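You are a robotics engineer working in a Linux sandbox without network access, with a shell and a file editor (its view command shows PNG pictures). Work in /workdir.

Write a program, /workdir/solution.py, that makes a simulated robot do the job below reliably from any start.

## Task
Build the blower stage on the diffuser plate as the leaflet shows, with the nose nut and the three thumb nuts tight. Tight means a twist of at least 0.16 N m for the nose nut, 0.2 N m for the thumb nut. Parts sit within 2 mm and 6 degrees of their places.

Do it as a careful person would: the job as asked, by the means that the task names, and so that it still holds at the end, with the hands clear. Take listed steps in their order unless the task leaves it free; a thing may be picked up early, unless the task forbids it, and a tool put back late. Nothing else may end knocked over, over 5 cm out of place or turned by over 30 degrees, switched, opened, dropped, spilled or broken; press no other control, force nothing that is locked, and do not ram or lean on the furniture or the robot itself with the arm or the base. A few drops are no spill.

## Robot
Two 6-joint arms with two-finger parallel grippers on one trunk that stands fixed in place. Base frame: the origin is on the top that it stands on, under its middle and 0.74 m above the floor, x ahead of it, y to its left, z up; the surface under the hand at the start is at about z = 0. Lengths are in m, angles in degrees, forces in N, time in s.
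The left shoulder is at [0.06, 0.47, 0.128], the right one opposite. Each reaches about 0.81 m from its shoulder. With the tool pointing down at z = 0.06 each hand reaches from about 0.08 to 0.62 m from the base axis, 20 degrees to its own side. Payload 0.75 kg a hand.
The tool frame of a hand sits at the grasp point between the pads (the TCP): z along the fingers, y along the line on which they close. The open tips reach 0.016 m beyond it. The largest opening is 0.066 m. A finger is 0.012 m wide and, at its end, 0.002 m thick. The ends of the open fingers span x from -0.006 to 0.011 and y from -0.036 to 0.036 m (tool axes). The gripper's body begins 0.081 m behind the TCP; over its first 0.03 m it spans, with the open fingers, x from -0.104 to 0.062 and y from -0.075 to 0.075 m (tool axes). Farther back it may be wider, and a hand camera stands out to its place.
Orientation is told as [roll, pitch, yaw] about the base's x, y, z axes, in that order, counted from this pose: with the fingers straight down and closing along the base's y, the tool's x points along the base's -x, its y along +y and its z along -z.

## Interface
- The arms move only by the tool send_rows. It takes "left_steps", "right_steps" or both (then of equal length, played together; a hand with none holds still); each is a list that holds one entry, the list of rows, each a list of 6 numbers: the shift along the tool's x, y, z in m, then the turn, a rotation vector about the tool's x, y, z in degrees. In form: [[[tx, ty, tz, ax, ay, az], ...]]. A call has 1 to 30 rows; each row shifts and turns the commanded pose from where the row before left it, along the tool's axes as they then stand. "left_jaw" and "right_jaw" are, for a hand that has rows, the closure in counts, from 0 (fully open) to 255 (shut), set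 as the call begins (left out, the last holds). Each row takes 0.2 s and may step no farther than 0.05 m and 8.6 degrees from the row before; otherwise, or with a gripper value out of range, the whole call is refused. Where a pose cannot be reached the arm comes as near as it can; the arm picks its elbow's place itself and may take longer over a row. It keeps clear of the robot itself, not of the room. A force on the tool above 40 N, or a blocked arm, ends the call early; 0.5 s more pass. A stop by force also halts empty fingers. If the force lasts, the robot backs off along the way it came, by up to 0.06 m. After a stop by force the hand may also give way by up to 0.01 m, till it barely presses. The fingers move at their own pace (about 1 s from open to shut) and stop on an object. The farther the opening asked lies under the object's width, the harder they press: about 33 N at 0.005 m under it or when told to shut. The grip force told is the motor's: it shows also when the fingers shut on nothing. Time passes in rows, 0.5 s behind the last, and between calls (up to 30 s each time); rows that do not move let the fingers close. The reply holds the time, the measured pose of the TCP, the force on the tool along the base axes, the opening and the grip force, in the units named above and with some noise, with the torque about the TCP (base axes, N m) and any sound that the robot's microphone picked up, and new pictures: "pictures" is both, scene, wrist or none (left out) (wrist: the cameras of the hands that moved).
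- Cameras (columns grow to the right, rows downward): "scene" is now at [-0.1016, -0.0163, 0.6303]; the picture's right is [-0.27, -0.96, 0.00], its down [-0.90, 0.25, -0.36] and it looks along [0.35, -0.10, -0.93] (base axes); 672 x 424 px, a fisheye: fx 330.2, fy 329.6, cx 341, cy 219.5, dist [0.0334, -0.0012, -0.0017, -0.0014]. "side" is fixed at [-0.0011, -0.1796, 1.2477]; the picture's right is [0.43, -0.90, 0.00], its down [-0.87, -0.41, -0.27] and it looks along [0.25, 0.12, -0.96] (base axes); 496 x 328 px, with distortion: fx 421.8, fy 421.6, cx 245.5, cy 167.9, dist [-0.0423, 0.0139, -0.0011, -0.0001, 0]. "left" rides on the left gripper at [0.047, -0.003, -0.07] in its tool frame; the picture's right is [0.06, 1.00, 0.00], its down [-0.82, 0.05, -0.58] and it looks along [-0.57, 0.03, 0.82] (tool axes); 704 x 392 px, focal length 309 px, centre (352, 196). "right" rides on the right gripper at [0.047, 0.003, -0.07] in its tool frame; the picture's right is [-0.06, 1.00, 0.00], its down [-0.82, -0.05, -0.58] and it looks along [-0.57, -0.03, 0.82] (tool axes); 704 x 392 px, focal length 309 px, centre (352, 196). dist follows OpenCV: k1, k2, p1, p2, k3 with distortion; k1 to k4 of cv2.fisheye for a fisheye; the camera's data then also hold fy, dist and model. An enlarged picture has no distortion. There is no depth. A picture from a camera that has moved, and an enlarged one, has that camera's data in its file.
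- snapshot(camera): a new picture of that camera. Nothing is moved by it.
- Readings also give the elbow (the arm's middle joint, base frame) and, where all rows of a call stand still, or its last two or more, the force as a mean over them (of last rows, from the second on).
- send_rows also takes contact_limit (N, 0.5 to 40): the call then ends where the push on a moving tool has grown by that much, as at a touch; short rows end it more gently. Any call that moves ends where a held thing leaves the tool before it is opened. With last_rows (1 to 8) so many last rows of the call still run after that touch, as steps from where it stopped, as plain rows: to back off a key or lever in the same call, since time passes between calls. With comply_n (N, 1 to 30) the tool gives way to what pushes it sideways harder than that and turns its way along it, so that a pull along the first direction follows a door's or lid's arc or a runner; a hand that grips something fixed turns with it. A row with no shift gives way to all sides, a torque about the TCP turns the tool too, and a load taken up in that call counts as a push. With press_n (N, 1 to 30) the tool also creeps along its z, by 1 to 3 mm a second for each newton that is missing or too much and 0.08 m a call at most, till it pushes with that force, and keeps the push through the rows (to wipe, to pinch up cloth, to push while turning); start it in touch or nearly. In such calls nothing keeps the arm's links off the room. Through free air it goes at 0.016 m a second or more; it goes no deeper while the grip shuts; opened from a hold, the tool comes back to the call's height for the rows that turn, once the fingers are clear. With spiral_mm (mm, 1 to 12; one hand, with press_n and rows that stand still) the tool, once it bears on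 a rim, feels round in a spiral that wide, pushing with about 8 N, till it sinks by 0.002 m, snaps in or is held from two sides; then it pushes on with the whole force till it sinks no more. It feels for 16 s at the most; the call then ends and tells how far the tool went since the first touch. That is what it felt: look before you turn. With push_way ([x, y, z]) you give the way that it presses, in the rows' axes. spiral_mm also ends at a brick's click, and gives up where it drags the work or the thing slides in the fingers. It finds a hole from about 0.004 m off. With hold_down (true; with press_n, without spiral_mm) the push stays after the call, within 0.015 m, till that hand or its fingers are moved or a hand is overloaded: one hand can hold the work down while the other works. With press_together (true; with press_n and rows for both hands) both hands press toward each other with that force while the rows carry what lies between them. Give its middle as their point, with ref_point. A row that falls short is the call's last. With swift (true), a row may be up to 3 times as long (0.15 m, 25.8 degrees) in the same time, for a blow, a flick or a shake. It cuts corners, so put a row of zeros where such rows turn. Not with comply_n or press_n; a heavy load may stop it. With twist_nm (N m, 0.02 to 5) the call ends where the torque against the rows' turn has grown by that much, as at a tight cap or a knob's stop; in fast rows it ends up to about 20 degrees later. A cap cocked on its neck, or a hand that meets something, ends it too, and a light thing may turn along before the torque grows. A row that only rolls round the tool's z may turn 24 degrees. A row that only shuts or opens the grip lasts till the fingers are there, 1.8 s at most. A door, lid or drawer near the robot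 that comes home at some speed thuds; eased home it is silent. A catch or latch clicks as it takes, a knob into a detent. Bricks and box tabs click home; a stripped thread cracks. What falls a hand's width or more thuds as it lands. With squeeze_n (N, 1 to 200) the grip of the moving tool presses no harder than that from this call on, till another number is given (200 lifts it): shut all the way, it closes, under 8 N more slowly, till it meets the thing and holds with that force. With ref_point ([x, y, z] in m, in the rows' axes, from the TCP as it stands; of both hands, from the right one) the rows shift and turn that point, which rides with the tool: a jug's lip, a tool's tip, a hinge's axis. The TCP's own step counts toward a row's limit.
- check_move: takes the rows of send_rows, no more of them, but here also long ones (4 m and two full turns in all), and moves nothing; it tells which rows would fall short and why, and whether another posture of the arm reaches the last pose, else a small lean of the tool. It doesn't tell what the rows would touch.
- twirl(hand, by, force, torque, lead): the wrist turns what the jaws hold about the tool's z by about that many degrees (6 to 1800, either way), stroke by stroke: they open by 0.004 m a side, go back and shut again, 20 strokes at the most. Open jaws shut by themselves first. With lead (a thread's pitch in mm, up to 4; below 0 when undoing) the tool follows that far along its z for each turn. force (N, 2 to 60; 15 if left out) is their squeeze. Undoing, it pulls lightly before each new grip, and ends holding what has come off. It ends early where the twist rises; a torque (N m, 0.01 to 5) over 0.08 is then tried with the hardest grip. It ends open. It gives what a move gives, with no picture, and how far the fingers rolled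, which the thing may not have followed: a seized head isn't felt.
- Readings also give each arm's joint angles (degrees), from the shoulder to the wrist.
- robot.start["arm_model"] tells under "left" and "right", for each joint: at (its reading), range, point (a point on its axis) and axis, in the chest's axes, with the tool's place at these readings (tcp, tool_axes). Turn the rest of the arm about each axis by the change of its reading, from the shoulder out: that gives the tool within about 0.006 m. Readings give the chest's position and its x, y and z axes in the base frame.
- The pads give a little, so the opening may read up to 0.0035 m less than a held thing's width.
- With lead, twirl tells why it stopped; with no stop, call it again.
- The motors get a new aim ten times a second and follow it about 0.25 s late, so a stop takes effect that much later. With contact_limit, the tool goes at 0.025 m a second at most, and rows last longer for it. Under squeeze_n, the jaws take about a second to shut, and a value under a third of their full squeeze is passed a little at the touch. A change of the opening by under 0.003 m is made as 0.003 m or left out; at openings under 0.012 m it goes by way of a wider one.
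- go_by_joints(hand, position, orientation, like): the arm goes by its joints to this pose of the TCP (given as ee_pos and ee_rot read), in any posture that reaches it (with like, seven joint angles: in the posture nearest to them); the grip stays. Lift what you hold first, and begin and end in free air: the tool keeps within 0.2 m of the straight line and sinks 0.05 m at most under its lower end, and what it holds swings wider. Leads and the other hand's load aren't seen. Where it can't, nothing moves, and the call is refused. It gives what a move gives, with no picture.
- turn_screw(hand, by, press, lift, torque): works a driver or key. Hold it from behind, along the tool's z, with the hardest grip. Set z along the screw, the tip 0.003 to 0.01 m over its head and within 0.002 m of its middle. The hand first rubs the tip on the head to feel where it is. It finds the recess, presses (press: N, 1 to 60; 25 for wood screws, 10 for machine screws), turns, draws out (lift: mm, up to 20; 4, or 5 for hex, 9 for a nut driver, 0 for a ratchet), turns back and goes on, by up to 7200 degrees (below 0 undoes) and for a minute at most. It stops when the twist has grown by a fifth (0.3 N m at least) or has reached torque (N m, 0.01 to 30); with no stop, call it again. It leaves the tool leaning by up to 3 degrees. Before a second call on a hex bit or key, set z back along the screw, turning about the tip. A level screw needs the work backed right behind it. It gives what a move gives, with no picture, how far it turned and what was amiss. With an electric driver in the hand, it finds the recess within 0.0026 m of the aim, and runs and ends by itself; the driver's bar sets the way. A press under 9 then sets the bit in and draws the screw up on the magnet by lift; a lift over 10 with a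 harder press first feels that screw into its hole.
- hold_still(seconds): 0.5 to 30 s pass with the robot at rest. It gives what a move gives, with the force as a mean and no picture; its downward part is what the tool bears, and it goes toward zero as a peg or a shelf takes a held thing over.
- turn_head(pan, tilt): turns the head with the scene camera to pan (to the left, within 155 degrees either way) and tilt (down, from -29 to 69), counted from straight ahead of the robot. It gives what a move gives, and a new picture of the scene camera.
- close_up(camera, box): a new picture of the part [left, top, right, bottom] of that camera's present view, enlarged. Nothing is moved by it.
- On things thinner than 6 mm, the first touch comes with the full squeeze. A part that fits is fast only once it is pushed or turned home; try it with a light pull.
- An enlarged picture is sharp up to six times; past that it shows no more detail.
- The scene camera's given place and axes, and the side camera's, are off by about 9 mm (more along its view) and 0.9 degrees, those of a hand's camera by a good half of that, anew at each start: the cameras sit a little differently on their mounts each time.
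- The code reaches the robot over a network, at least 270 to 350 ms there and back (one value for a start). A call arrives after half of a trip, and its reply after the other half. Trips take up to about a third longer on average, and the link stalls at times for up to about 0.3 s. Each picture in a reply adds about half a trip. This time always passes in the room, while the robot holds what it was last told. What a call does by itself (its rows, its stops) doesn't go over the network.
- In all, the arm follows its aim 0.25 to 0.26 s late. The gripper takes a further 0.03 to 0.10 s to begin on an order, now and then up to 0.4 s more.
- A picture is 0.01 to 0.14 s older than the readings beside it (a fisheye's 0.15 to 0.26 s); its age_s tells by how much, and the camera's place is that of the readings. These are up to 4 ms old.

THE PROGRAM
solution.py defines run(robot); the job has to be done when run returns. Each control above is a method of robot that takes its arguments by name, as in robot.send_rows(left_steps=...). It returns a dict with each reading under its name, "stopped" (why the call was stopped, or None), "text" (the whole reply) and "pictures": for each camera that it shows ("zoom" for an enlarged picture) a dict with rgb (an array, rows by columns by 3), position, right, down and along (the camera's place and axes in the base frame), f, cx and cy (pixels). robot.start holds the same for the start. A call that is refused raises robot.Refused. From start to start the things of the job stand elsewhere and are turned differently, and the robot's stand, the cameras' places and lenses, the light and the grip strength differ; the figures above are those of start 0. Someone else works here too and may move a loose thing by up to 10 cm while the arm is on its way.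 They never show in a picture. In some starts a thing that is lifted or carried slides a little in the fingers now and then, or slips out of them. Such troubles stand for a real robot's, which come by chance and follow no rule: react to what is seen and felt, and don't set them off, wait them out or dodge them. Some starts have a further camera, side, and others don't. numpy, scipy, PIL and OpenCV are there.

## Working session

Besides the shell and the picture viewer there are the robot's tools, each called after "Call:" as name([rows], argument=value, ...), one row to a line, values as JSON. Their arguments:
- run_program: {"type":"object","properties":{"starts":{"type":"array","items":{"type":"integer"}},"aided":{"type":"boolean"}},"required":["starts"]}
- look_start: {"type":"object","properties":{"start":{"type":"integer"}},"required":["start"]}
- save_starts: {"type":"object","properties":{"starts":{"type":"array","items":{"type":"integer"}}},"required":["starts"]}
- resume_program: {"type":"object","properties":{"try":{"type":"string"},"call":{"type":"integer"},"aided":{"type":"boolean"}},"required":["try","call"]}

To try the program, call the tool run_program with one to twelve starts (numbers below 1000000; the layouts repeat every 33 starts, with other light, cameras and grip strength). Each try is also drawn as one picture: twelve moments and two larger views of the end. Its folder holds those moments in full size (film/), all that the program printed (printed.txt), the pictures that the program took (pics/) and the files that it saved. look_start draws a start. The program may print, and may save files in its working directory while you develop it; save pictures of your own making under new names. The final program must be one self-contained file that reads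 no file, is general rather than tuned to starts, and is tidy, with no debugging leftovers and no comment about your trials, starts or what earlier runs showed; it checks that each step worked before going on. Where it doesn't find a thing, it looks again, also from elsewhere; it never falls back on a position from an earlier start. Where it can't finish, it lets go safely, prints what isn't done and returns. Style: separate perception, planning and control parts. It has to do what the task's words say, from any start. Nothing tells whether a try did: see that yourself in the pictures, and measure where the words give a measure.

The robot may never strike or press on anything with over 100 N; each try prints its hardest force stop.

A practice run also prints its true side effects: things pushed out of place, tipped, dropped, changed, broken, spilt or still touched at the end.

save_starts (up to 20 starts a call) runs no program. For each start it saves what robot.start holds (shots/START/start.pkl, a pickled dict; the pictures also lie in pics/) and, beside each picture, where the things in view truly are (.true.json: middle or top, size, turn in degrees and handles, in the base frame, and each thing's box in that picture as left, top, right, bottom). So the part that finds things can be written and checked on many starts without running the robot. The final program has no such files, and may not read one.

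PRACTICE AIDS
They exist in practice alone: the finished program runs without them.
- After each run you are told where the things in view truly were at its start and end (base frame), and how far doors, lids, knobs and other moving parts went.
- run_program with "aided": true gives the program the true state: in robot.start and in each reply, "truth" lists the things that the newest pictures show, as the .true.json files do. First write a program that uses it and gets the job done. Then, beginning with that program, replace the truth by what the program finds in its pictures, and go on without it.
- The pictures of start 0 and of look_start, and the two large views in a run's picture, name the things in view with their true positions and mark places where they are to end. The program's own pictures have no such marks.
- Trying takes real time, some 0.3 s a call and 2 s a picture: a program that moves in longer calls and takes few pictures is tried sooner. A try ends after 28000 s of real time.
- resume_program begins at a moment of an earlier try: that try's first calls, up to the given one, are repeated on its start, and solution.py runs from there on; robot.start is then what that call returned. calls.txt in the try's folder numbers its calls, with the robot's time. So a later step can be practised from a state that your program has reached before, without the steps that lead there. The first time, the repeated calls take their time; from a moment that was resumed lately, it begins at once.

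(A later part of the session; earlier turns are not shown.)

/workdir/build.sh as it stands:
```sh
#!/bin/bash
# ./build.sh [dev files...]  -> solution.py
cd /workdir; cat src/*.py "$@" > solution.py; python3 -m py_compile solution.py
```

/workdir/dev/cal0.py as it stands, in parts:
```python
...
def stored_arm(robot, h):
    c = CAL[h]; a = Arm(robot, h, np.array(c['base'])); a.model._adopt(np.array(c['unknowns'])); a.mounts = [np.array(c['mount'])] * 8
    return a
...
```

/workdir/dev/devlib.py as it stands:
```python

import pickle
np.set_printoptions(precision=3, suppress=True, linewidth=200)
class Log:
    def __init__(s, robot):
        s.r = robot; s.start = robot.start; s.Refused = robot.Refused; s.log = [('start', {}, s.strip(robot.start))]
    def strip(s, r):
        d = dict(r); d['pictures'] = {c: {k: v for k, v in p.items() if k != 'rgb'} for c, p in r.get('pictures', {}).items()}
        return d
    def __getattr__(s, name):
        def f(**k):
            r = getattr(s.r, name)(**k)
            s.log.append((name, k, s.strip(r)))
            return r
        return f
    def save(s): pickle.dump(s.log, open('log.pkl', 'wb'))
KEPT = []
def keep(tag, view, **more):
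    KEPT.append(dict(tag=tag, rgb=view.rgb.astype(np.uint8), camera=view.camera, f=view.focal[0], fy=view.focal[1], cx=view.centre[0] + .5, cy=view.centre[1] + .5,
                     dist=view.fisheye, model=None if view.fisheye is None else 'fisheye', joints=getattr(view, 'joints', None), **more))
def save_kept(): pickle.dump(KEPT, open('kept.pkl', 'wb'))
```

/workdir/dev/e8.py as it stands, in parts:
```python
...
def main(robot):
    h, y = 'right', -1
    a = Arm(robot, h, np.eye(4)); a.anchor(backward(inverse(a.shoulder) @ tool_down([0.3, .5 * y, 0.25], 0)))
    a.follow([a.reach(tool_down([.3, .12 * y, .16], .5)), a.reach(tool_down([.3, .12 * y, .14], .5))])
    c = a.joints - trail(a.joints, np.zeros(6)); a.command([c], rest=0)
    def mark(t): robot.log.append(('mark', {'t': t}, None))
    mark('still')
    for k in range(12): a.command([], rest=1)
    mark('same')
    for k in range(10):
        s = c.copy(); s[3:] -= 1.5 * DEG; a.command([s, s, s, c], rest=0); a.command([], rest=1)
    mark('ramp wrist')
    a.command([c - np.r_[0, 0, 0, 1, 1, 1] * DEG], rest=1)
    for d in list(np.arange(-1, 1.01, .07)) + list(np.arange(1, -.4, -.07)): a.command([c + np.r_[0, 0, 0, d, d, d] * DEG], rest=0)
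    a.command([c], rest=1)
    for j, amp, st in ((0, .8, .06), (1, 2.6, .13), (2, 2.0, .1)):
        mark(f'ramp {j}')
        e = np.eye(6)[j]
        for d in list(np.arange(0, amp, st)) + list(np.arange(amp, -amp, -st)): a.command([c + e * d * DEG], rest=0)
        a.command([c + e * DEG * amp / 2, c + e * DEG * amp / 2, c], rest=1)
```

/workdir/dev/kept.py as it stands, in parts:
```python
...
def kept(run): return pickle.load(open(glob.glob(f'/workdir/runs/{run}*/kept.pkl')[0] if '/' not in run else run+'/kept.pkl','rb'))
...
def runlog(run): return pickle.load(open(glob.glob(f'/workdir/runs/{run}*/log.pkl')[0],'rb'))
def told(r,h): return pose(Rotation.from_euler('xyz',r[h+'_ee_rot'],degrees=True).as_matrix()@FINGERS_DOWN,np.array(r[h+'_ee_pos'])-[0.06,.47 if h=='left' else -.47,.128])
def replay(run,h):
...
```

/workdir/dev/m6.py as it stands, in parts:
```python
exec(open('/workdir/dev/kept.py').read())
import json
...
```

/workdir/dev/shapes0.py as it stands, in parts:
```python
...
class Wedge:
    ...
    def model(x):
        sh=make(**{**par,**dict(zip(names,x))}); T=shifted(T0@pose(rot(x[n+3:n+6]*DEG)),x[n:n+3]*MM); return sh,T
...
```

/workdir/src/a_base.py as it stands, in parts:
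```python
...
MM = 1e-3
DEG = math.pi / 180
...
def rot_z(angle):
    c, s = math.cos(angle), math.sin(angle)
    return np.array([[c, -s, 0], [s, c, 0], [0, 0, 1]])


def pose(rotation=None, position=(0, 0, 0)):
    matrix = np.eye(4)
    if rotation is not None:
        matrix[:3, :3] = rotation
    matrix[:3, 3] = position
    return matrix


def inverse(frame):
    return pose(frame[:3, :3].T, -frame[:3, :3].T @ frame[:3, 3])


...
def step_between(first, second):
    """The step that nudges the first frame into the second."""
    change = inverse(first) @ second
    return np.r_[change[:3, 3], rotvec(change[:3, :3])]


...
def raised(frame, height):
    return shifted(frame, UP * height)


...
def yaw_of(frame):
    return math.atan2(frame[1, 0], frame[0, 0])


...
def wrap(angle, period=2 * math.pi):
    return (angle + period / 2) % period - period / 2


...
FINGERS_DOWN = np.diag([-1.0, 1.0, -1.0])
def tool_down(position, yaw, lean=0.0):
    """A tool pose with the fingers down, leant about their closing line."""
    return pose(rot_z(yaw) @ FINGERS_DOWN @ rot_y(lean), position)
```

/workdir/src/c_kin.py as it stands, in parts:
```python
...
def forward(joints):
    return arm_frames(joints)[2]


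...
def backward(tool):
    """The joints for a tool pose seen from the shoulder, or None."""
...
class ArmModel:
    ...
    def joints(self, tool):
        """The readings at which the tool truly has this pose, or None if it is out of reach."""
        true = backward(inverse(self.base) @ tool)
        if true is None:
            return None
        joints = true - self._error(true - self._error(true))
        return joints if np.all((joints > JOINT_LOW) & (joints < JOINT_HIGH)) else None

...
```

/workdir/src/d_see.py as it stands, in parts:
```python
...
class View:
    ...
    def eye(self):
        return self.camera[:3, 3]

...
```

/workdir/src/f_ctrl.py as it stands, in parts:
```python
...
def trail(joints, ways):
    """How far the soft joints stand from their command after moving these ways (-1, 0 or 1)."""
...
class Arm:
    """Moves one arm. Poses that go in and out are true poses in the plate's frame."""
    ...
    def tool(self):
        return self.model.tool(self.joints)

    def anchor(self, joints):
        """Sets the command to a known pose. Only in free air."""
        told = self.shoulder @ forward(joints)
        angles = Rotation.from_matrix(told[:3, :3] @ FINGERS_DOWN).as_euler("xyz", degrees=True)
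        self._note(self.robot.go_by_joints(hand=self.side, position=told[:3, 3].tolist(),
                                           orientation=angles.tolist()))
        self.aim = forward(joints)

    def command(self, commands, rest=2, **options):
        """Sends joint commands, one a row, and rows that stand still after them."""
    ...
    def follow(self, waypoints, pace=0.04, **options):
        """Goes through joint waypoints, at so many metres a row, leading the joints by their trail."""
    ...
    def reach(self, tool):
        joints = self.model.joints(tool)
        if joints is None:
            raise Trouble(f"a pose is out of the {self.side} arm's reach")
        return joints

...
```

```bash
cd /workdir && cat > /tmp/an.py <<'EOF'
exec(open('/workdir/dev/kept.py').read())
L=runlog('012'); R={x[0]:x for x in replay('012','right')}
sec=None; S={}
for i,(n,k,r) in enumerate(L):
    if n=='mark': sec=k['t']; S[sec]=[]
    elif i in R and sec: S[sec].append(R[i])
c=S['still'][0][3]
def f(a): return ' '.join('%5.2f'%x for x in a)
for s in ('still','same'):
    print(s)
    for i,t,n,qc,q,r in S[s]: print(t,f(np.degrees(q-qc)),'|',f(step_between(forward(c),forward(q))[:3]/MM))
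s='ramp wrist'; print(s)
for j in (3,4,5):
    print('c',f([np.degrees(x[3]-c)[j] for x in S[s]])); print('q',f([np.degrees(x[4]-c)[j] for x in S[s]]))
for j in range(3):
    s=f'ramp {j}'; print(s)
    print('c',f([np.degrees(x[3]-c)[j] for x in S[s]])); print('q',f([np.degrees(x[4]-c)[j] for x in S[s]]))
    print('w',f([np.degrees(x[4]-c)[4] for x in S[s]]))
EOF
python3 /tmp/an.py
```

```text
still
8.3 -0.05  1.13  0.51 -0.04 -0.11  0.06 |  1.48 -1.30 10.97
9.4 -0.03  1.13  0.49 -0.04 -0.09  0.08 |  1.52 -1.16 10.87
10.4 -0.04  1.14  0.46 -0.04 -0.07  0.07 |  1.43 -1.21 10.77
11.6 -0.04  1.15  0.40 -0.04 -0.02  0.06 |  1.29 -1.17 10.57
12.6 -0.06  1.16  0.35 -0.04  0.02  0.05 |  1.20 -1.21 10.37
13.9 -0.06  1.10  0.45  0.00 -0.16  0.04 |  1.11 -1.04 10.48
15.0 -0.06  1.12  0.39  0.00 -0.11  0.03 |  0.97 -1.00 10.28
16.0 -0.06  1.12  0.37  0.00 -0.09  0.03 |  0.96 -0.99 10.18
17.1 -0.08  1.12  0.34  0.00 -0.07  0.02 |  0.87 -1.04 10.08
18.1 -0.07  1.13  0.31  0.00 -0.04  0.03 |  0.82 -0.95  9.98
19.1 -0.08  1.14  0.29  0.00 -0.04  0.02 |  0.74 -1.00  9.98
20.1 -0.10  1.10  0.36  0.00 -0.06 -0.00 |  0.88 -1.26  9.98
same
21.8 -0.06  1.05  0.37 -0.23 -0.03 -0.21 |  0.80 -1.76  9.68
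22.9 -0.06  1.10  0.23 -0.09  0.11 -0.24 |  0.86 -1.26  9.28
24.6 -0.04  1.07  0.26 -0.14 -0.20 -0.11 |  0.09 -0.88  9.20
25.7 -0.05  1.08  0.22 -0.04  0.00 -0.14 |  0.67 -0.91  9.09
27.4  0.03  1.06  0.33 -0.27 -0.54 -0.01 | -0.68 -0.51  9.62
28.5  0.03  1.11  0.26 -0.04 -0.07  0.04 |  0.84 -0.37  9.59
30.1  0.06  1.09  0.30 -0.46 -0.22  0.06 | -0.02 -1.29  9.60
31.2  0.10  1.11  0.26 -0.41 -0.10  0.09 |  0.37 -0.97  9.49
32.9  0.15  1.03  0.37 -0.23 -0.01 -0.10 |  1.55 -0.43  9.47
34.0  0.16  1.04  0.34 -0.23  0.02  0.10 |  1.50 -0.34  9.37
35.7  0.10  1.04  0.30 -0.32 -0.13 -0.33 |  0.66 -0.68  9.29
36.8  0.07  1.05  0.30 -0.09 -0.13 -0.22 |  0.87 -0.23  9.29
38.5  0.08  1.05  0.27 -0.27 -0.02 -0.26 |  0.85 -0.81  9.18
39.5  0.06  1.00  0.35 -0.18 -0.09 -0.30 |  1.02 -0.71  9.18
41.1  0.07  1.02  0.31 -0.32 -0.11 -0.36 |  0.58 -0.95  9.09
42.2  0.10  1.06  0.23 -0.27  0.01 -0.15 |  0.79 -0.72  8.99
43.8  0.06  1.03  0.25 -0.32 -0.06 -0.07 |  0.44 -0.91  8.89
44.9  0.09  1.01  0.28 -0.32 -0.07  0.05 |  0.62 -0.82  8.89
46.5  0.11  1.05  0.22 -0.46 -0.10  0.11 |  0.22 -0.92  8.90
47.6  0.08  1.05  0.22 -0.32 -0.05  0.05 |  0.48 -0.78  8.89
ramp wrist
c -0.99 -0.99 -0.93 -0.86 -0.79 -0.72 -0.65 -0.58 -0.51 -0.44 -0.37 -0.30 -0.23 -0.16 -0.09 -0.02  0.05  0.12  0.19  0.26  0.33  0.41  0.47  0.54  0.61  0.68  0.75  0.82  0.89  0.97  1.00  0.94  0.86  0.79  0.72  0.65  0.58  0.51  0.44  0.38  0.30  0.23  0.17  0.09  0.02 -0.05 -0.12 -0.19 -0.26 -0.33  0.00
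q -0.90 -1.04 -1.04 -1.04 -0.81 -0.81 -0.81 -0.81 -0.63 -0.59 -0.59 -0.59 -0.41 -0.36 -0.41 -0.18 -0.09 -0.09 -0.09  0.23  0.23  0.46  0.46  0.46  0.46  0.60  0.60  0.61  0.60  0.79  0.79  0.79  0.79  0.75  0.75  0.75  0.78  0.69  0.69  0.28  0.28  0.28  0.32  0.32  0.23  0.23  0.00  0.00  0.00 -0.04 -0.04
c -0.98 -0.98 -0.91 -0.85 -0.78 -0.70 -0.63 -0.57 -0.49 -0.42 -0.35 -0.29 -0.21 -0.14 -0.08 -0.00  0.06  0.13  0.21  0.27  0.34  0.42  0.48  0.54  0.63  0.69  0.77  0.83  0.90  0.98  1.02  0.94  0.87  0.81  0.74  0.66  0.59  0.52  0.46  0.38  0.31  0.24  0.18  0.10  0.04 -0.03 -0.11 -0.18 -0.24 -0.32  0.00
q -1.00 -1.07 -1.09 -1.09 -0.82 -0.81 -0.80 -0.80 -0.71 -0.61 -0.61 -0.64 -0.50 -0.40 -0.30  0.19  0.16  0.21  0.21  0.11  0.08  0.32  0.31  0.30  0.30  0.36  0.36  0.62  0.62  0.69  0.71  0.72  0.75  0.91  0.96  0.99  0.61  0.67  0.69  0.61  0.35  0.33  0.42  0.05  0.11  0.12 -0.09 -0.10 -0.07 -0.18 -0.17
c -1.01 -1.01 -0.95 -0.87 -0.81 -0.72 -0.65 -0.58 -0.51 -0.45 -0.37 -0.30 -0.23 -0.17 -0.10 -0.03  0.04  0.11  0.18  0.25  0.32  0.38  0.46  0.53  0.61  0.67  0.74  0.81  0.88  0.95  0.99  0.92  0.86  0.78  0.71  0.64  0.58  0.51  0.44  0.37  0.29  0.22  0.15  0.09  0.01 -0.05 -0.13 -0.19 -0.27 -0.33 -0.01
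q -0.80 -0.71 -0.71 -0.73 -0.82 -0.80 -0.81 -0.81 -0.52 -0.55 -0.55 -0.44 -0.18 -0.20  0.03 -0.03 -0.08 -0.08 -0.05  0.10  0.10  0.19  0.18  0.27  0.27  0.55  0.58  0.68  0.59  0.83  0.83  0.83  0.84  0.85  0.87  0.87  0.43  0.47  0.46  0.44  0.45  0.42  0.39 -0.01  0.04  0.04 -0.04 -0.04 -0.05 -0.48  0.08
ramp 0
c -0.01  0.05  0.11  0.17  0.23  0.29  0.35  0.41  0.47  0.53  0.59  0.65  0.71  0.77  0.80  0.74  0.67  0.62  0.56  0.50  0.44  0.37  0.31  0.25  0.20  0.14  0.08  0.02 -0.04 -0.11 -0.17 -0.23 -0.28 -0.34 -0.41 -0.47 -0.53 -0.59 -0.65 -0.71 -0.77 -0.01
q -0.03 -0.03  0.06  0.19  0.18  0.32  0.32  0.43  0.43  0.57  0.58  0.64  0.66  0.80  0.82  0.82  0.82  0.79  0.77  0.72  0.65  0.59  0.46  0.45  0.43  0.36  0.25  0.18  0.17  0.16  0.04  0.03  0.02 -0.15 -0.17 -0.19 -0.20 -0.35 -0.35 -0.37 -0.43  0.24
w -0.09 -0.12 -0.10 -0.11 -0.12 -0.03 -0.03  0.06  0.08  0.09  0.08  0.09  0.07  0.04  0.06  0.08  0.08  0.08  0.08  0.08  0.08  0.11  0.10  0.12  0.13  0.14  0.17  0.17  0.19  0.19  0.10  0.10  0.12  0.13  0.16  0.16  0.18  0.26  0.25  0.25  0.22  0.18
ramp 1
c  0.00  0.13  0.26  0.38  0.51  0.66  0.78  0.91  1.03  1.16  1.30  1.43  1.55  1.68  1.81  1.96  2.08  2.21  2.33  2.46  2.60  2.46  2.33  2.21  2.08  1.96  1.82  1.68  1.56  1.43  1.28  1.16  1.04  0.92  0.79  0.64  0.51  0.38  0.27  0.12 -0.01 -0.13 -0.26 -0.40 -0.53 -0.66 -0.78 -0.90 -1.05 -1.17 -1.31 -1.43 -1.57 -1.70 -1.82 -1.95 -2.07 -2.21 -2.35 -2.47 -0.00
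q  0.95  0.96  0.98  1.01  1.03  1.04  1.02  1.04  1.34  1.43  1.55  1.61  1.55  1.96  1.99  2.05  2.07  2.43  2.43  2.50  2.93  2.98  3.00  2.98  3.03  3.00  3.03  3.02  3.00  3.03  3.01  2.99  2.98  2.92  2.91  2.68  2.62  2.56  2.53  2.36  2.30  1.77  1.70  1.70  1.66  1.62  1.47  1.38  1.12  1.05  1.01  0.65  0.55  0.45  0.25  0.17 -0.01 -0.02 -0.28 -0.34  1.40
w  0.19  0.21  0.24  0.25  0.11  0.04 -0.01 -0.19  0.12  0.15  0.22  0.25 -0.16  0.19  0.14  0.01 -0.24 -0.18 -0.20 -0.12 -0.05 -0.03 -0.04 -0.03  0.25  0.19  0.20  0.22  0.25 -0.06 -0.05 -0.02  0.08  0.14  0.17 -0.12  0.01  0.02  0.20  0.24  0.21 -0.15 -0.23 -0.11  0.05  0.13  0.17  0.00  0.11  0.03  0.16  0.22  0.36  0.22  0.34  0.25  0.32  0.35  0.25  0.17  0.07
ramp 2
c -0.01  0.09  0.19  0.31  0.41  0.50  0.59  0.69  0.78  0.89  1.01  1.12  1.21  1.31  1.40  1.50  1.59  1.69  1.80  1.90  2.01  1.90  1.80  1.69  1.59  1.50  1.40  1.31  1.21  1.10  1.01  0.89  0.79  0.69  0.59  0.50  0.40  0.31  0.20  0.11 -0.01 -0.10 -0.20 -0.30 -0.39 -0.49 -0.60 -0.69 -0.81 -0.92 -1.01 -1.11 -1.20 -1.29 -1.39 -1.50 -1.59 -1.71 -1.81 -1.91 -0.00
q  0.22  0.24  0.39  0.46  0.61  0.65  0.80  0.81  0.77  0.86  1.02  1.40  1.47  1.48  1.56  1.57  1.76  1.79  2.13  2.26  2.25  2.20  2.19  2.25  2.22  2.06  1.95  1.95  1.80  1.75  1.32  1.23  1.25  1.20  1.20  1.16  0.92  0.90  0.58  0.53  0.46  0.38  0.32  0.32  0.23  0.08  0.04  0.07 -0.23 -0.62 -0.61 -0.88 -0.97 -0.98 -1.07 -1.14 -1.20 -1.41 -1.47 -1.49  0.40
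w  0.09  0.09  0.08  0.04 -0.01 -0.04 -0.14 -0.02  0.08  0.06 -0.03 -0.23 -0.12 -0.13 -0.14 -0.08 -0.11 -0.12 -0.15 -0.26 -0.10  0.01  0.02 -0.07 -0.03  0.10  0.01 -0.11  0.14  0.16  0.40  0.46  0.05  0.08  0.02  0.04  0.09  0.04  0.15  0.18  0.23  0.01  0.05  0.00  0.11 -0.01  0.03 -0.05  0.20  0.34  0.26  0.27  0.31  0.22  0.20  0.24  0.22  0.30  0.35  0.29  0.31
```

```bash
cd /workdir && cat > dev/e8.py <<'EOF'

def run(robot):
    robot = Log(robot)
    try: main(robot)
    finally: robot.save()
def main(robot):
    h, y = 'right', -1
    a = Arm(robot, h, np.eye(4)); a.anchor(backward(inverse(a.shoulder) @ tool_down([0.3, .5 * y, 0.25], 0)))
    a.follow([a.reach(tool_down([.3, .12 * y, .16], .5)), a.reach(tool_down([.3, .12 * y, .14], .5))])
    c = a.joints - trail(a.joints, np.zeros(6)); a.anchor(c)
    def mark(t): robot.log.append(('mark', {'t': t}, None))
    mark('same')
    for k in range(6):
        s = c.copy(); s[3:] -= 1.5 * DEG; a.anchor(s); a.anchor(c); a.command([], rest=1)
    mark('ramp wrist')
    a.anchor(c - np.r_[0, 0, 0, 1, 1, 1] * DEG)
    for d in list(np.arange(-1, .5, .07)) + list(np.arange(.5, -.4, -.07)): a.anchor(c + np.r_[0, 0, 0, d, d, d] * DEG)
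    a.anchor(c)
    for j, amp, st in ((1, 2.6, .13),):
        mark(f'ramp {j}')
        e = np.eye(6)[j]
        for d in list(np.arange(0, amp, st)): a.anchor(c + e * d * DEG)
    print(a.reply['text'])
    mark('low')
    for z in (.1, .07, .05, .04):
        try: a.anchor(a.reach(tool_down([.3, -.2, z], .5))); print(z, a.reply['right_ee_pos'])
        except robot.Refused as e: print(z, e)
EOF
./build.sh dev/devlib.py dev/e8.py
```

```text
(no output)
```

Call:
run_program(starts=[3])

```text
start 3: the program ran to its end; ended at 93 s after 82 calls; force stops 2, the hardest at 45 N; side effects: none; picture: runs/013_start3/film.png
truly, at the start (base frame, m): diffuser vane middle [0.266, 0.074, 0.011], turned -162.0 degrees; diffuser vane middle [0.393, 0.142, 0.011], turned -87.0 degrees; diffuser vane middle [0.208, 0.246, 0.011], turned -172.0 degrees; diffuser vane middle [0.202, 0.325, 0.011], turned 105.0 degrees; diffuser vane middle [0.382, 0.427, 0.011], turned -94.0 degrees; diffuser vane middle [0.222, 0.164, 0.011], turned -26.0 degrees; diffuser vane middle [0.427, -0.177, 0.011], turned -106.0 degrees; diffuser vane middle [0.48, -0.184, 0.011], turned 28.0 degrees; diffuser vane middle [0.356, 0.055, 0.011], turned 119.0 degrees; shaft collar middle [0.092, 0.193, 0.005], turned -122.0 degrees; labyrinth seal middle [0.199, 0.093, 0.006], turned 163.0 degrees; stage impeller middle [0.363, 0.275, 0.023], turned -138.0 degrees; inlet shroud middle [0.379, -0.491, 0.023], turned 136.0 degrees; spacer sleeve middle [0.477, -0.085, 0.008], turned 125.0 degrees; spacer sleeve middle [0.329, -0.304, 0.008], turned -118.0 degrees; spacer sleeve middle [0.123, -0.283, 0.008], turned -138.0 degrees
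truly, at the end (base frame, m): diffuser vane middle [0.266, 0.074, 0.011], turned -162.0 degrees; diffuser vane middle [0.393, 0.142, 0.011], turned -87.0 degrees; diffuser vane middle [0.208, 0.246, 0.011], turned -172.0 degrees; diffuser vane middle [0.202, 0.325, 0.011], turned 105.0 degrees; diffuser vane middle [0.382, 0.427, 0.011], turned -94.0 degrees; diffuser vane middle [0.222, 0.164, 0.011], turned -26.0 degrees; diffuser vane middle [0.427, -0.177, 0.011], turned -106.0 degrees; diffuser vane middle [0.48, -0.184, 0.011], turned 28.0 degrees; diffuser vane middle [0.356, 0.055, 0.011], turned 119.0 degrees; shaft collar middle [0.092, 0.193, 0.005], turned -122.0 degrees; labyrinth seal middle [0.199, 0.093, 0.006], turned 163.0 degrees; stage impeller middle [0.363, 0.275, 0.023], turned -138.0 degrees; inlet shroud middle [0.379, -0.491, 0.023], turned 136.0 degrees; spacer sleeve middle [0.477, -0.085, 0.008], turned 125.0 degrees; spacer sleeve middle [0.329, -0.304, 0.008], turned -118.0 degrees; spacer sleeve middle [0.123, -0.283, 0.008], turned -138.0 degrees
clock: 87.4
left_ee_pos: [0.2701, 0.1069, 0.2862]
left_ee_rot: [0.4, 0.2, 0.0]
left_wrist_force: [-0.2, 0.5, 0.6]
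left_ft_torque: [0.02, 0.02, -0.03]
left_opening: 0.066
left_grasp_force: 0.1
left_joint angles: [60.0, 14.4, 0.0, 59.6, 0.0, 106.3, 59.9]
left_elbow: [0.126, 0.355, 0.4041]
right_ee_pos: [0.3008, -0.1206, 0.1284]
right_ee_rot: [-0.7, 1.3, 28.8]
right_wrist_force: [-0.9, -1.0, 2.9]
right_ft_torque: [-0.12, 0.11, -0.02]
right_opening: 0.066
right_grasp_force: 0.1
right_joint angles: [55.4, 15.7, 0.0, 88.3, 0.0, 77.5, 26.6]
right_elbow: [0.139, -0.3561, 0.401]
chest position: [-0.0001, -0.0, 0.1279]
chest axes: [[1.0, 0.0, 0.0], [0.0, 1.0, 0.0], [0.0, 0.0, 1.0]]
head pan, tilt: [-14.4, 68.8]
0.1 [0.2992, -0.2004, 0.0887]
0.07 [0.2994, -0.2004, 0.0702]
0.05 [0.3004, -0.1998, 0.0646]
0.04 [0.3007, -0.1995, 0.0645]
```

```bash
cd /workdir && cat > /tmp/an.py <<'EOF'
exec(open('/workdir/dev/kept.py').read())
L=runlog('013'); h='right'
sec=None; S={}; qc=None
for i,(n,k,r) in enumerate(L):
    if n=='mark': sec=k['t']; S[sec]=[]; continue
    if n=='go_by_joints': qc=backward(told({h+'_ee_pos':k['position'],h+'_ee_rot':k['orientation']},h))
    if sec: S[sec].append((i,r['clock'],0,qc,backward(told(r,h)),r))
c=S['same'][1][3]
def f(a): return ' '.join('%5.2f'%x for x in a)
for s in ('same',):
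    print(s)
    for i,t,n,qc,q,r in S[s]: print(t,f(np.degrees(q-qc)),'|',f(step_between(forward(c),forward(q))[:3]/MM))
s='ramp wrist'; print(s)
for j in (3,4,5):
    print('c',f([np.degrees(x[3]-c)[j] for x in S[s]])); print('q',f([np.degrees(x[4]-c)[j] for x in S[s]]))
for j in (1,):
    s=f'ramp {j}'; print(s)
    print('c',f([np.degrees(x[3]-c)[j] for x in S[s]])); print('q',f([np.degrees(x[4]-c)[j] for x in S[s]]))
    print('w',f([np.degrees(x[4]-c)[4] for x in S[s]])); print('t',f([x[1] for x in S[s]]))
EOF
python3 /tmp/an.py
```

```text
same
8.4  0.05  1.12  0.52  0.10  0.01  0.49 | -4.51 -2.60 10.99
9.5 -0.01  1.08  0.55 -0.32 -0.19 -0.33 |  1.10 -1.80 10.78
10.6  0.01  1.10  0.52 -0.09 -0.18 -0.17 |  1.42 -0.94 10.78
11.7 -0.01  1.08  0.51  0.34  0.07  0.07 | -4.22 -2.32 10.59
12.8 -0.00  1.09  0.45 -0.28 -0.24 -0.34 |  0.62 -1.37 10.39
13.9  0.03  1.08  0.46 -0.28 -0.24 -0.21 |  0.75 -1.18 10.39
15.0  0.01  1.08  0.43  0.19  0.55  0.11 | -3.25 -3.26 10.16
16.1  0.02  1.08  0.39 -0.23 -0.30 -0.33 |  0.33 -0.84 10.00
17.1 -0.03  1.09  0.35 -0.09 -0.23 -0.41 |  0.41 -0.79  9.90
18.2  0.02  1.12  0.26  0.29  0.40 -0.00 | -4.23 -2.31  9.69
19.3  0.03  1.10  0.31 -0.32  0.03 -0.30 |  0.88 -1.44  9.68
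20.3  0.00  1.07  0.33 -0.23 -0.01 -0.35 |  0.92 -1.30  9.58
21.4  0.00  1.10  0.25  0.15  0.60  0.12 | -3.89 -3.14  9.47
22.4 -0.00  1.10  0.27 -0.27 -0.51 -0.34 | -1.00 -0.53  9.53
23.5 -0.03  1.04  0.38 -0.18 -0.60 -0.39 | -0.77 -0.52  9.63
24.5 -0.01  1.00  0.38  0.15  0.58  0.10 | -3.48 -3.48  9.36
25.6  0.04  1.02  0.35 -0.32 -0.39 -0.19 | -0.18 -0.76  9.41
26.7  0.01  1.05  0.34 -0.14 -0.26 -0.06 |  0.31 -0.61  9.50
ramp wrist
c -1.00 -1.00 -0.93 -0.86 -0.79 -0.72 -0.65 -0.58 -0.51 -0.44 -0.37 -0.30 -0.23 -0.16 -0.09 -0.02  0.05  0.12  0.19  0.26  0.33  0.40  0.47  0.50  0.43  0.36  0.29  0.22  0.15  0.08  0.01 -0.06 -0.13 -0.20 -0.27 -0.34  0.00
q -0.86 -0.91 -0.91 -0.91 -1.00 -1.00 -1.00 -0.77 -0.77 -0.77 -0.55 -0.55 -0.55 -0.55 -0.32 -0.27 -0.27 -0.28 -0.28 -0.04 -0.04 -0.04 -0.04  0.19  0.19  0.19  0.18  0.18  0.18  0.18  0.14  0.23  0.23 -0.14 -0.14 -0.14 -0.14
c -1.00 -1.00 -0.93 -0.86 -0.79 -0.72 -0.65 -0.58 -0.51 -0.44 -0.37 -0.30 -0.23 -0.16 -0.09 -0.02  0.05  0.12  0.19  0.26  0.33  0.40  0.47  0.50  0.43  0.36  0.29  0.22  0.15  0.08  0.01 -0.06 -0.13 -0.20 -0.27 -0.34  0.00
q -0.52 -0.61 -0.56 -0.53 -0.74 -0.74 -0.75 -0.52 -0.50 -0.49 -0.27 -0.25 -0.23 -0.23 -0.04  0.09  0.10  0.07  0.05  0.27  0.30  0.29  0.28  0.50  0.53  0.55  0.33  0.31  0.29  0.29  0.20  0.17  0.17 -0.07 -0.09 -0.09 -0.09
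c -1.00 -1.00 -0.93 -0.86 -0.79 -0.72 -0.65 -0.58 -0.51 -0.44 -0.37 -0.30 -0.23 -0.16 -0.09 -0.02  0.05  0.12  0.19  0.26  0.33  0.40  0.47  0.50  0.43  0.36  0.29  0.22  0.15  0.08  0.01 -0.06 -0.13 -0.20 -0.27 -0.34  0.00
q -0.73 -0.71 -0.71 -0.71 -0.61 -0.61 -0.61 -0.68 -0.68 -0.68 -0.36 -0.36 -0.36 -0.25 -0.01 -0.03  0.08  0.08  0.09  0.36  0.47  0.47  0.48  0.40  0.41  0.41  0.43  0.43  0.43  0.43  0.00 -0.07 -0.08 -0.07 -0.07 -0.07 -0.07
ramp 1
c  0.00  0.13  0.26  0.39  0.52  0.65  0.78  0.91  1.04  1.17  1.30  1.43  1.56  1.69  1.82  1.95  2.08  2.21  2.34  2.47
q  0.96  0.95  0.99  1.05  1.03  1.04  1.05  1.04  1.03  1.45  1.54  1.60  1.76  1.75  1.97  1.98  2.35  2.40  2.43  2.48
w -0.09 -0.09 -0.11  0.00 -0.02 -0.06 -0.03 -0.05 -0.11  0.05  0.04  0.05  0.06 -0.03 -0.10 -0.15  0.13  0.06  0.07 -0.07
t 67.20 68.30 69.30 70.40 71.50 72.50 73.60 74.70 75.70 76.80 77.90 79.00 80.00 81.00 82.10 83.20 84.20 85.30 86.30 87.40
```

```bash
cd /workdir
cat > dev/xins.py <<'EOF'

def solve_wrist(a, held, goal, wrist=True):
    """joints (shoulder + wrist changed) that bring the held part's origin to goal."""
    q = a.joints.copy(); idx = [1, 3, 4, 5] if wrist else [1]
    def miss(q):
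        P = a.model.tool(q) @ held
        return np.r_[P[:3, 3] - goal[:3, 3], wrap(yaw_of(P) - yaw_of(goal)) * .02]
    for _ in range(3):
        e = miss(q); J = np.stack([(miss(q + np.eye(6)[j] * 1e-5) - e) / 1e-5 for j in idx], 1)
        q[idx] -= np.linalg.solve(J, e) if wrist else e[2] / J[2]
    return q, miss(q)
def centred(q): return q - trail(q, np.zeros(6))
def line_up(a, held, goal, tol=.45 * MM, settle=3):
    lag = np.radians([0, 0, 0, .2, .2, .2]); n = 0
    base = centred(a.joints)
    for n in range(10):
        _, e = solve_wrist(a, held, goal, False)
        if np.linalg.norm(e[:2]) < tol and abs(e[3]) < tol * .6: break
        t, _ = solve_wrist(a, held, goal); c = base.copy(); c[3:] = t[3:] + lag[3:]
        s = c - np.radians([0, 0, 0, 1.2, 1.2, 1.2])
        a.command([s, s, c], rest=settle); lag[3:] += .3 * (t - a.joints)[3:]
    return n, e
EOF
cat > dev/e9.py <<'EOF'

def main(robot):
    a = stored_arm(robot, 'right'); robot.go_by_joints(hand='left', position=[0.25, .5, 0.25], orientation=[0, 0, 0])
    a.anchor(backward(inverse(a.shoulder) @ tool_down([0.25, -.2, 0.22], 0)))
    held = pose(FINGERS_DOWN, [.0038, 0, .0255]); rng = np.random.default_rng(1)
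    for variant in ('rows2', 'rows5', 'joints', 'rows2keep'):
        E = []; N = []; D = []
        for k in range(10):
            goal = pose(rot_z(rng.uniform(0, 2)), np.r_[rng.uniform(-.05, .02), rng.uniform(-.08, 0), .125]); G = goal @ inverse(held)
            a.follow([a.reach(raised(G, .03))], rest=1); a.follow([a.reach(raised(G, .005))], pace=.012, rest=1)
            edge = (a.joints - backward(a.aim))[1]; e0 = (a.tool @ held)[:3, 3] - goal[:3, 3]
            n, e = line_up(a, held, goal)
            t, _ = solve_wrist(a, held, raised(goal, -.002), False); c = centred(a.joints); c0 = c.copy(); c0[1] = a.joints[1] - edge; c[1] = t[1] - edge
            if variant == 'rows2keep': c[3:] = c0[3:] = backward(a.aim)[3:]
            if variant == 'joints': a.anchor(c)
            else: a.command([c0 + (c - c0) * (i + 1) / int(variant[4]) for i in range(int(variant[4]))], rest=0)
            _, e2 = solve_wrist(a, held, goal, False); R = rot_z(a.joints[0])
            E.append(np.r_[(e2 - e)[:3] @ R, (e2 - e)[3]][[0, 1, 3]]); N.append(n); D.append(np.r_[e0 @ R, (a.tool @ held)[2, 3] - .125, edge / DEG * MM])
        print(variant, N, 'change mean', (np.mean(E, 0) / MM).round(2), 'std', (np.std(E, 0) / MM).round(2), 'arrive/depth/edge', (np.mean(D, 0) / MM).round(2), (np.std(D, 0) / MM).round(2))
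EOF
./build.sh dev/devlib.py dev/cal0.py dev/xhelp.py dev/xins.py dev/e9.py
```

```text
(no output)
```

Call:
run_program(starts=[0])

```text
start 0: the program ran to its end; ended at 592 s after 303 calls; force stops 0; side effects: none; picture: runs/014_start0/film.png
truly, at the start (base frame, m): diffuser vane middle [0.275, 0.259, 0.011], turned 97.0 degrees; diffuser vane middle [0.163, -0.071, 0.011], turned 149.0 degrees; diffuser vane middle [0.205, 0.182, 0.011], turned 92.0 degrees; diffuser vane middle [0.257, 0.445, 0.011], turned -103.0 degrees; diffuser vane middle [0.059, 0.068, 0.011], turned -85.0 degrees; diffuser vane middle [0.218, 0.232, 0.011], turned -6.0 degrees; diffuser vane middle [0.209, 0.397, 0.011], turned 137.0 degrees; diffuser vane middle [0.436, -0.143, 0.011], turned -77.0 degrees; diffuser vane middle [0.086, 0.226, 0.011], turned -164.0 degrees; shaft collar middle [0.102, 0.343, 0.005], turned -175.0 degrees; labyrinth seal middle [0.381, 0.28, 0.006], turned 106.0 degrees; stage impeller middle [0.505, 0.375, 0.023], turned 130.0 degrees; inlet shroud middle [0.397, -0.417, 0.023], turned -137.0 degrees; spacer sleeve middle [0.158, -0.174, 0.008], turned 70.0 degrees; spacer sleeve middle [0.087, -0.3, 0.008], turned -27.0 degrees; spacer sleeve middle [0.45, -0.068, 0.008], turned -170.0 degrees
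truly, at the end (base frame, m): diffuser vane middle [0.275, 0.259, 0.011], turned 97.0 degrees; diffuser vane middle [0.163, -0.071, 0.011], turned 149.0 degrees; diffuser vane middle [0.205, 0.182, 0.011], turned 92.0 degrees; diffuser vane middle [0.257, 0.445, 0.011], turned -103.0 degrees; diffuser vane middle [0.059, 0.068, 0.011], turned -85.0 degrees; diffuser vane middle [0.218, 0.232, 0.011], turned -6.0 degrees; diffuser vane middle [0.209, 0.397, 0.011], turned 137.0 degrees; diffuser vane middle [0.436, -0.143, 0.011], turned -77.0 degrees; diffuser vane middle [0.086, 0.226, 0.011], turned -164.0 degrees; shaft collar middle [0.102, 0.343, 0.005], turned -175.0 degrees; labyrinth seal middle [0.381, 0.28, 0.006], turned 106.0 degrees; stage impeller middle [0.505, 0.375, 0.023], turned 130.0 degrees; inlet shroud middle [0.397, -0.417, 0.023], turned -137.0 degrees; spacer sleeve middle [0.158, -0.174, 0.008], turned 70.0 degrees; spacer sleeve middle [0.087, -0.3, 0.008], turned -27.0 degrees; spacer sleeve middle [0.45, -0.068, 0.008], turned -170.0 degrees
rows2 [4, 2, 6, 0, 3, 0, 3, 5, 0, 6] change mean [ 0.12 -0.01 -0.  ] std [0.27 0.18 0.01] arrive/depth/edge [-0.61 -0.07  3.21  1.64  1.65] [0.33 0.64 0.67 3.31 1.22]
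rows5 [5, 0, 0, 2, 2, 2, 3, 5, 9, 0] change mean [ 0.16  0.02 -0.01] std [0.52 0.32 0.02] arrive/depth/edge [-0.67 -0.32  3.16  4.74  2.58] [0.48 0.64 0.74 1.13 0.19]
joints [0, 9, 7, 6, 2, 6, 7, 6, 9, 7] change mean [-0.12  0.13  0.  ] std [1.03 0.34 0.01] arrive/depth/edge [-0.54 -0.34  3.31  2.    1.43] [0.41 0.59 1.02 3.08 1.24]
rows2keep [9, 3, 9, 9, 9, 2, 3, 9, 5, 0] change mean [-0.34  0.35 -0.03] std [1.38 0.47 0.04] arrive/depth/edge [-0.61 -0.03  4.19  1.13  1.18] [0.29 0.67 0.62 3.89 1.22]
```

```bash
cd /workdir && cat > /tmp/an.py <<'EOF'
exec(open('/workdir/dev/kept.py').read())
R=replay('014','right')
def f(a): return ' '.join('%5.2f'%x for x in a)
T=[x for x in R if x[2]==6]
E=np.degrees([q-qc for i,t,n,qc,q,r in T])
print(len(E),f(E.mean(0)),f(E.std(0)))
for i,t,n,qc,q,r in R[:50]: print(i,t,n,f(np.degrees(q)),'|',f(np.degrees(q-qc)))
EOF
python3 /tmp/an.py
```

```text
185  0.01  1.30  0.36 -0.21 -0.20 -0.19  0.04  0.16  0.15  0.10  0.21  0.14
3 6.5 9 54.36 26.25 61.27  3.37 94.74 -0.87 |  0.15 -0.03  1.39 -0.20 -0.62  0.11
4 8.1 4 54.42 26.35 66.14  3.26 90.15 -0.77 |  0.21  0.05  0.12 -0.28  0.01 -0.22
5 10.1 6 54.37 26.42 66.19  3.17 89.92 -0.64 | -0.05  1.38  0.53 -0.26 -0.28 -0.13
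6 12.1 6 54.34 26.43 66.09  3.44 90.24 -1.15 | -0.08  1.39  0.44 -0.13  0.06 -0.56
7 14.1 6 54.34 26.43 66.06  3.46 90.26 -0.75 | -0.09  1.39  0.41 -0.14  0.05 -0.24
8 16.2 6 54.41 26.39 66.10  3.27 89.94 -0.60 | -0.01  1.36  0.43 -0.32 -0.23 -0.06
9 17.4 2 54.42 27.17 66.06  3.27 90.00 -0.58 |  0.02  0.10  0.43 -0.01  0.06  0.02
10 20.0 9 60.53 25.19 63.14  3.62 93.99 -44.72 | -0.21  2.51  1.09  0.06 -0.53  0.07
11 21.6 4 60.63 25.07 68.61  3.21 89.05 -44.61 | -0.13  0.06  0.54  0.09 -0.31 -0.24
12 23.6 6 60.61 25.11 68.59  3.20 88.62 -44.75 | -0.03  1.35  0.45 -0.29 -0.33 -0.40
13 25.7 6 60.61 25.04 68.67  3.28 88.67 -44.55 | -0.02  1.26  0.55 -0.29 -0.36 -0.23
14 26.9 2 60.66 25.77 68.49  3.22 88.75 -44.50 |  0.05  0.30  0.30 -0.06  0.09  0.05
15 28.4 3 60.45 28.28 57.93  3.41 96.29 -30.83 |  0.23  0.26  0.97 -0.15 -0.19 -0.13
16 30.0 4 60.43 28.18 63.48  3.05 91.23 -30.95 |  0.20  0.24  0.18 -0.06  0.03  0.21
17 32.0 6 60.39 28.20 63.52  3.14 90.62 -30.83 | -0.04  1.36  0.51 -0.31 -0.57 -0.13
18 34.0 6 60.37 28.14 63.59  3.56 90.88 -31.04 | -0.06  1.29  0.60 -0.01 -0.39 -0.28
19 36.0 6 60.39 28.14 63.45  3.37 91.14 -31.10 | -0.04  1.29  0.46 -0.19 -0.08 -0.34
20 38.0 6 60.40 28.19 63.31  3.24 91.26 -30.98 | -0.03  1.33  0.33 -0.27 -0.02 -0.30
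21 40.1 6 60.40 28.11 63.44  3.15 90.78 -30.70 | -0.02  1.26  0.45 -0.38 -0.57 -0.04
22 42.1 6 60.42 28.13 63.41  3.31 91.12 -30.67 | -0.00  1.28  0.42 -0.26 -0.22  0.06
23 43.3 2 60.45 28.95 63.34  3.30 91.17 -30.63 |  0.03  0.46  0.41 -0.01  0.05  0.04
24 46.9 14 57.42 31.16 53.08  3.46 98.20 57.63 |  0.26  0.41  0.65 -0.11 -0.10 -0.30
25 48.5 4 57.36 30.77 59.05  3.18 93.02 57.73 |  0.19  2.64 -0.05  0.05  0.13 -0.19
26 49.7 2 57.36 30.71 59.10  3.10 92.96 57.82 | -0.01  2.00  0.54 -0.08 -0.06  0.09
27 52.0 7 56.10 27.93 59.59  3.50 96.15 21.74 |  0.12  2.90 -0.02 -0.06  0.16  0.07
28 53.4 3 56.12 27.57 64.34  3.13 91.03 21.96 | -0.17  2.60 -0.12  0.00  0.28 -0.13
29 55.4 6 56.12 27.60 64.28  3.51 90.70 21.86 | -0.00  1.36  0.40 -0.08 -0.35 -0.19
30 57.4 6 56.12 27.65 64.16  3.34 91.17 21.78 | -0.00  1.40  0.29 -0.22 -0.00 -0.28
31 59.4 6 56.11 27.58 64.24  3.45 90.90 21.76 | -0.01  1.32  0.40 -0.13 -0.36 -0.31
32 60.6 2 56.09 27.52 64.30  3.45 90.90 21.74 | -0.01  1.85  0.54 -0.00 -0.00 -0.01
33 62.0 3 61.40 23.90 65.56  3.16 93.49 13.28 | -0.16  2.62 -0.17  0.05 -0.17  0.53
34 63.4 3 61.48 23.92 70.06  3.29 88.75 12.81 | -0.09  0.26 -0.17 -0.26  0.20  0.06
35 64.6 2 61.49 24.42 70.11  3.31 88.71 12.81 |  0.00  0.03  0.53  0.01 -0.04 -0.01
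36 66.7 6 61.93 30.82 53.53  3.22 98.01 42.14 | -0.00  0.38  0.62 -0.09 -0.09 -0.10
37 68.3 4 61.85 30.46 59.60  3.44 92.90 41.75 |  0.21  2.63  0.02 -0.11  0.21 -0.03
38 70.3 6 61.88 30.44 59.52  3.11 93.03 42.17 |  0.03  1.32  0.41 -0.30  0.18 -0.09
39 72.3 6 61.87 30.37 59.51  3.06 92.61 42.16 |  0.02  1.27  0.39 -0.31 -0.21 -0.10
40 74.3 6 61.88 30.40 59.38  3.12 92.79 42.09 |  0.03  1.30  0.26 -0.28 -0.07 -0.14
41 75.5 2 61.83 30.36 59.44  3.20 92.70 42.04 | -0.05  1.85  0.54  0.07 -0.09 -0.05
42 77.1 4 61.38 37.90 41.38  3.27 102.95 32.89 |  0.30  0.01  1.44 -0.28 -0.66  0.44
43 78.7 4 61.33 36.95 48.26  3.40 97.50 32.65 |  0.24  2.62  0.06 -0.15  0.05  0.20
44 80.7 6 61.36 36.82 48.41  3.07 96.99 32.52 |  0.02  1.30  0.62 -0.26 -0.62 -0.42
45 82.8 6 61.37 36.87 47.95  3.13 97.83 32.67 |  0.05  1.33  0.19 -0.17  0.21 -0.34
46 84.8 6 61.36 36.92 47.95  3.10 97.90 32.85 |  0.02  1.42  0.13 -0.14  0.06 -0.21
47 86.8 6 61.35 36.86 48.11  2.97 97.42 32.91 |  0.02  1.33  0.32 -0.29 -0.38 -0.10
48 88.8 6 61.35 36.78 48.39  3.16 97.33 32.83 |  0.02  1.26  0.60 -0.15 -0.40 -0.13
49 90.0 2 61.34 36.74 48.45  3.19 97.17 32.82 | -0.01  1.88  0.53  0.03 -0.16 -0.01
50 93.4 13 58.20 31.03 53.90  3.50 98.28 -48.52 |  0.13  2.75 -0.18 -0.06  0.07  0.13
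51 94.8 3 58.24 30.63 59.26  3.31 92.93 -48.30 | -0.15  2.65 -0.11  0.19  0.16 -0.08
52 96.0 2 58.27 30.57 59.30  3.25 92.72 -48.27 |  0.03  1.99  0.52 -0.06 -0.21  0.02
```

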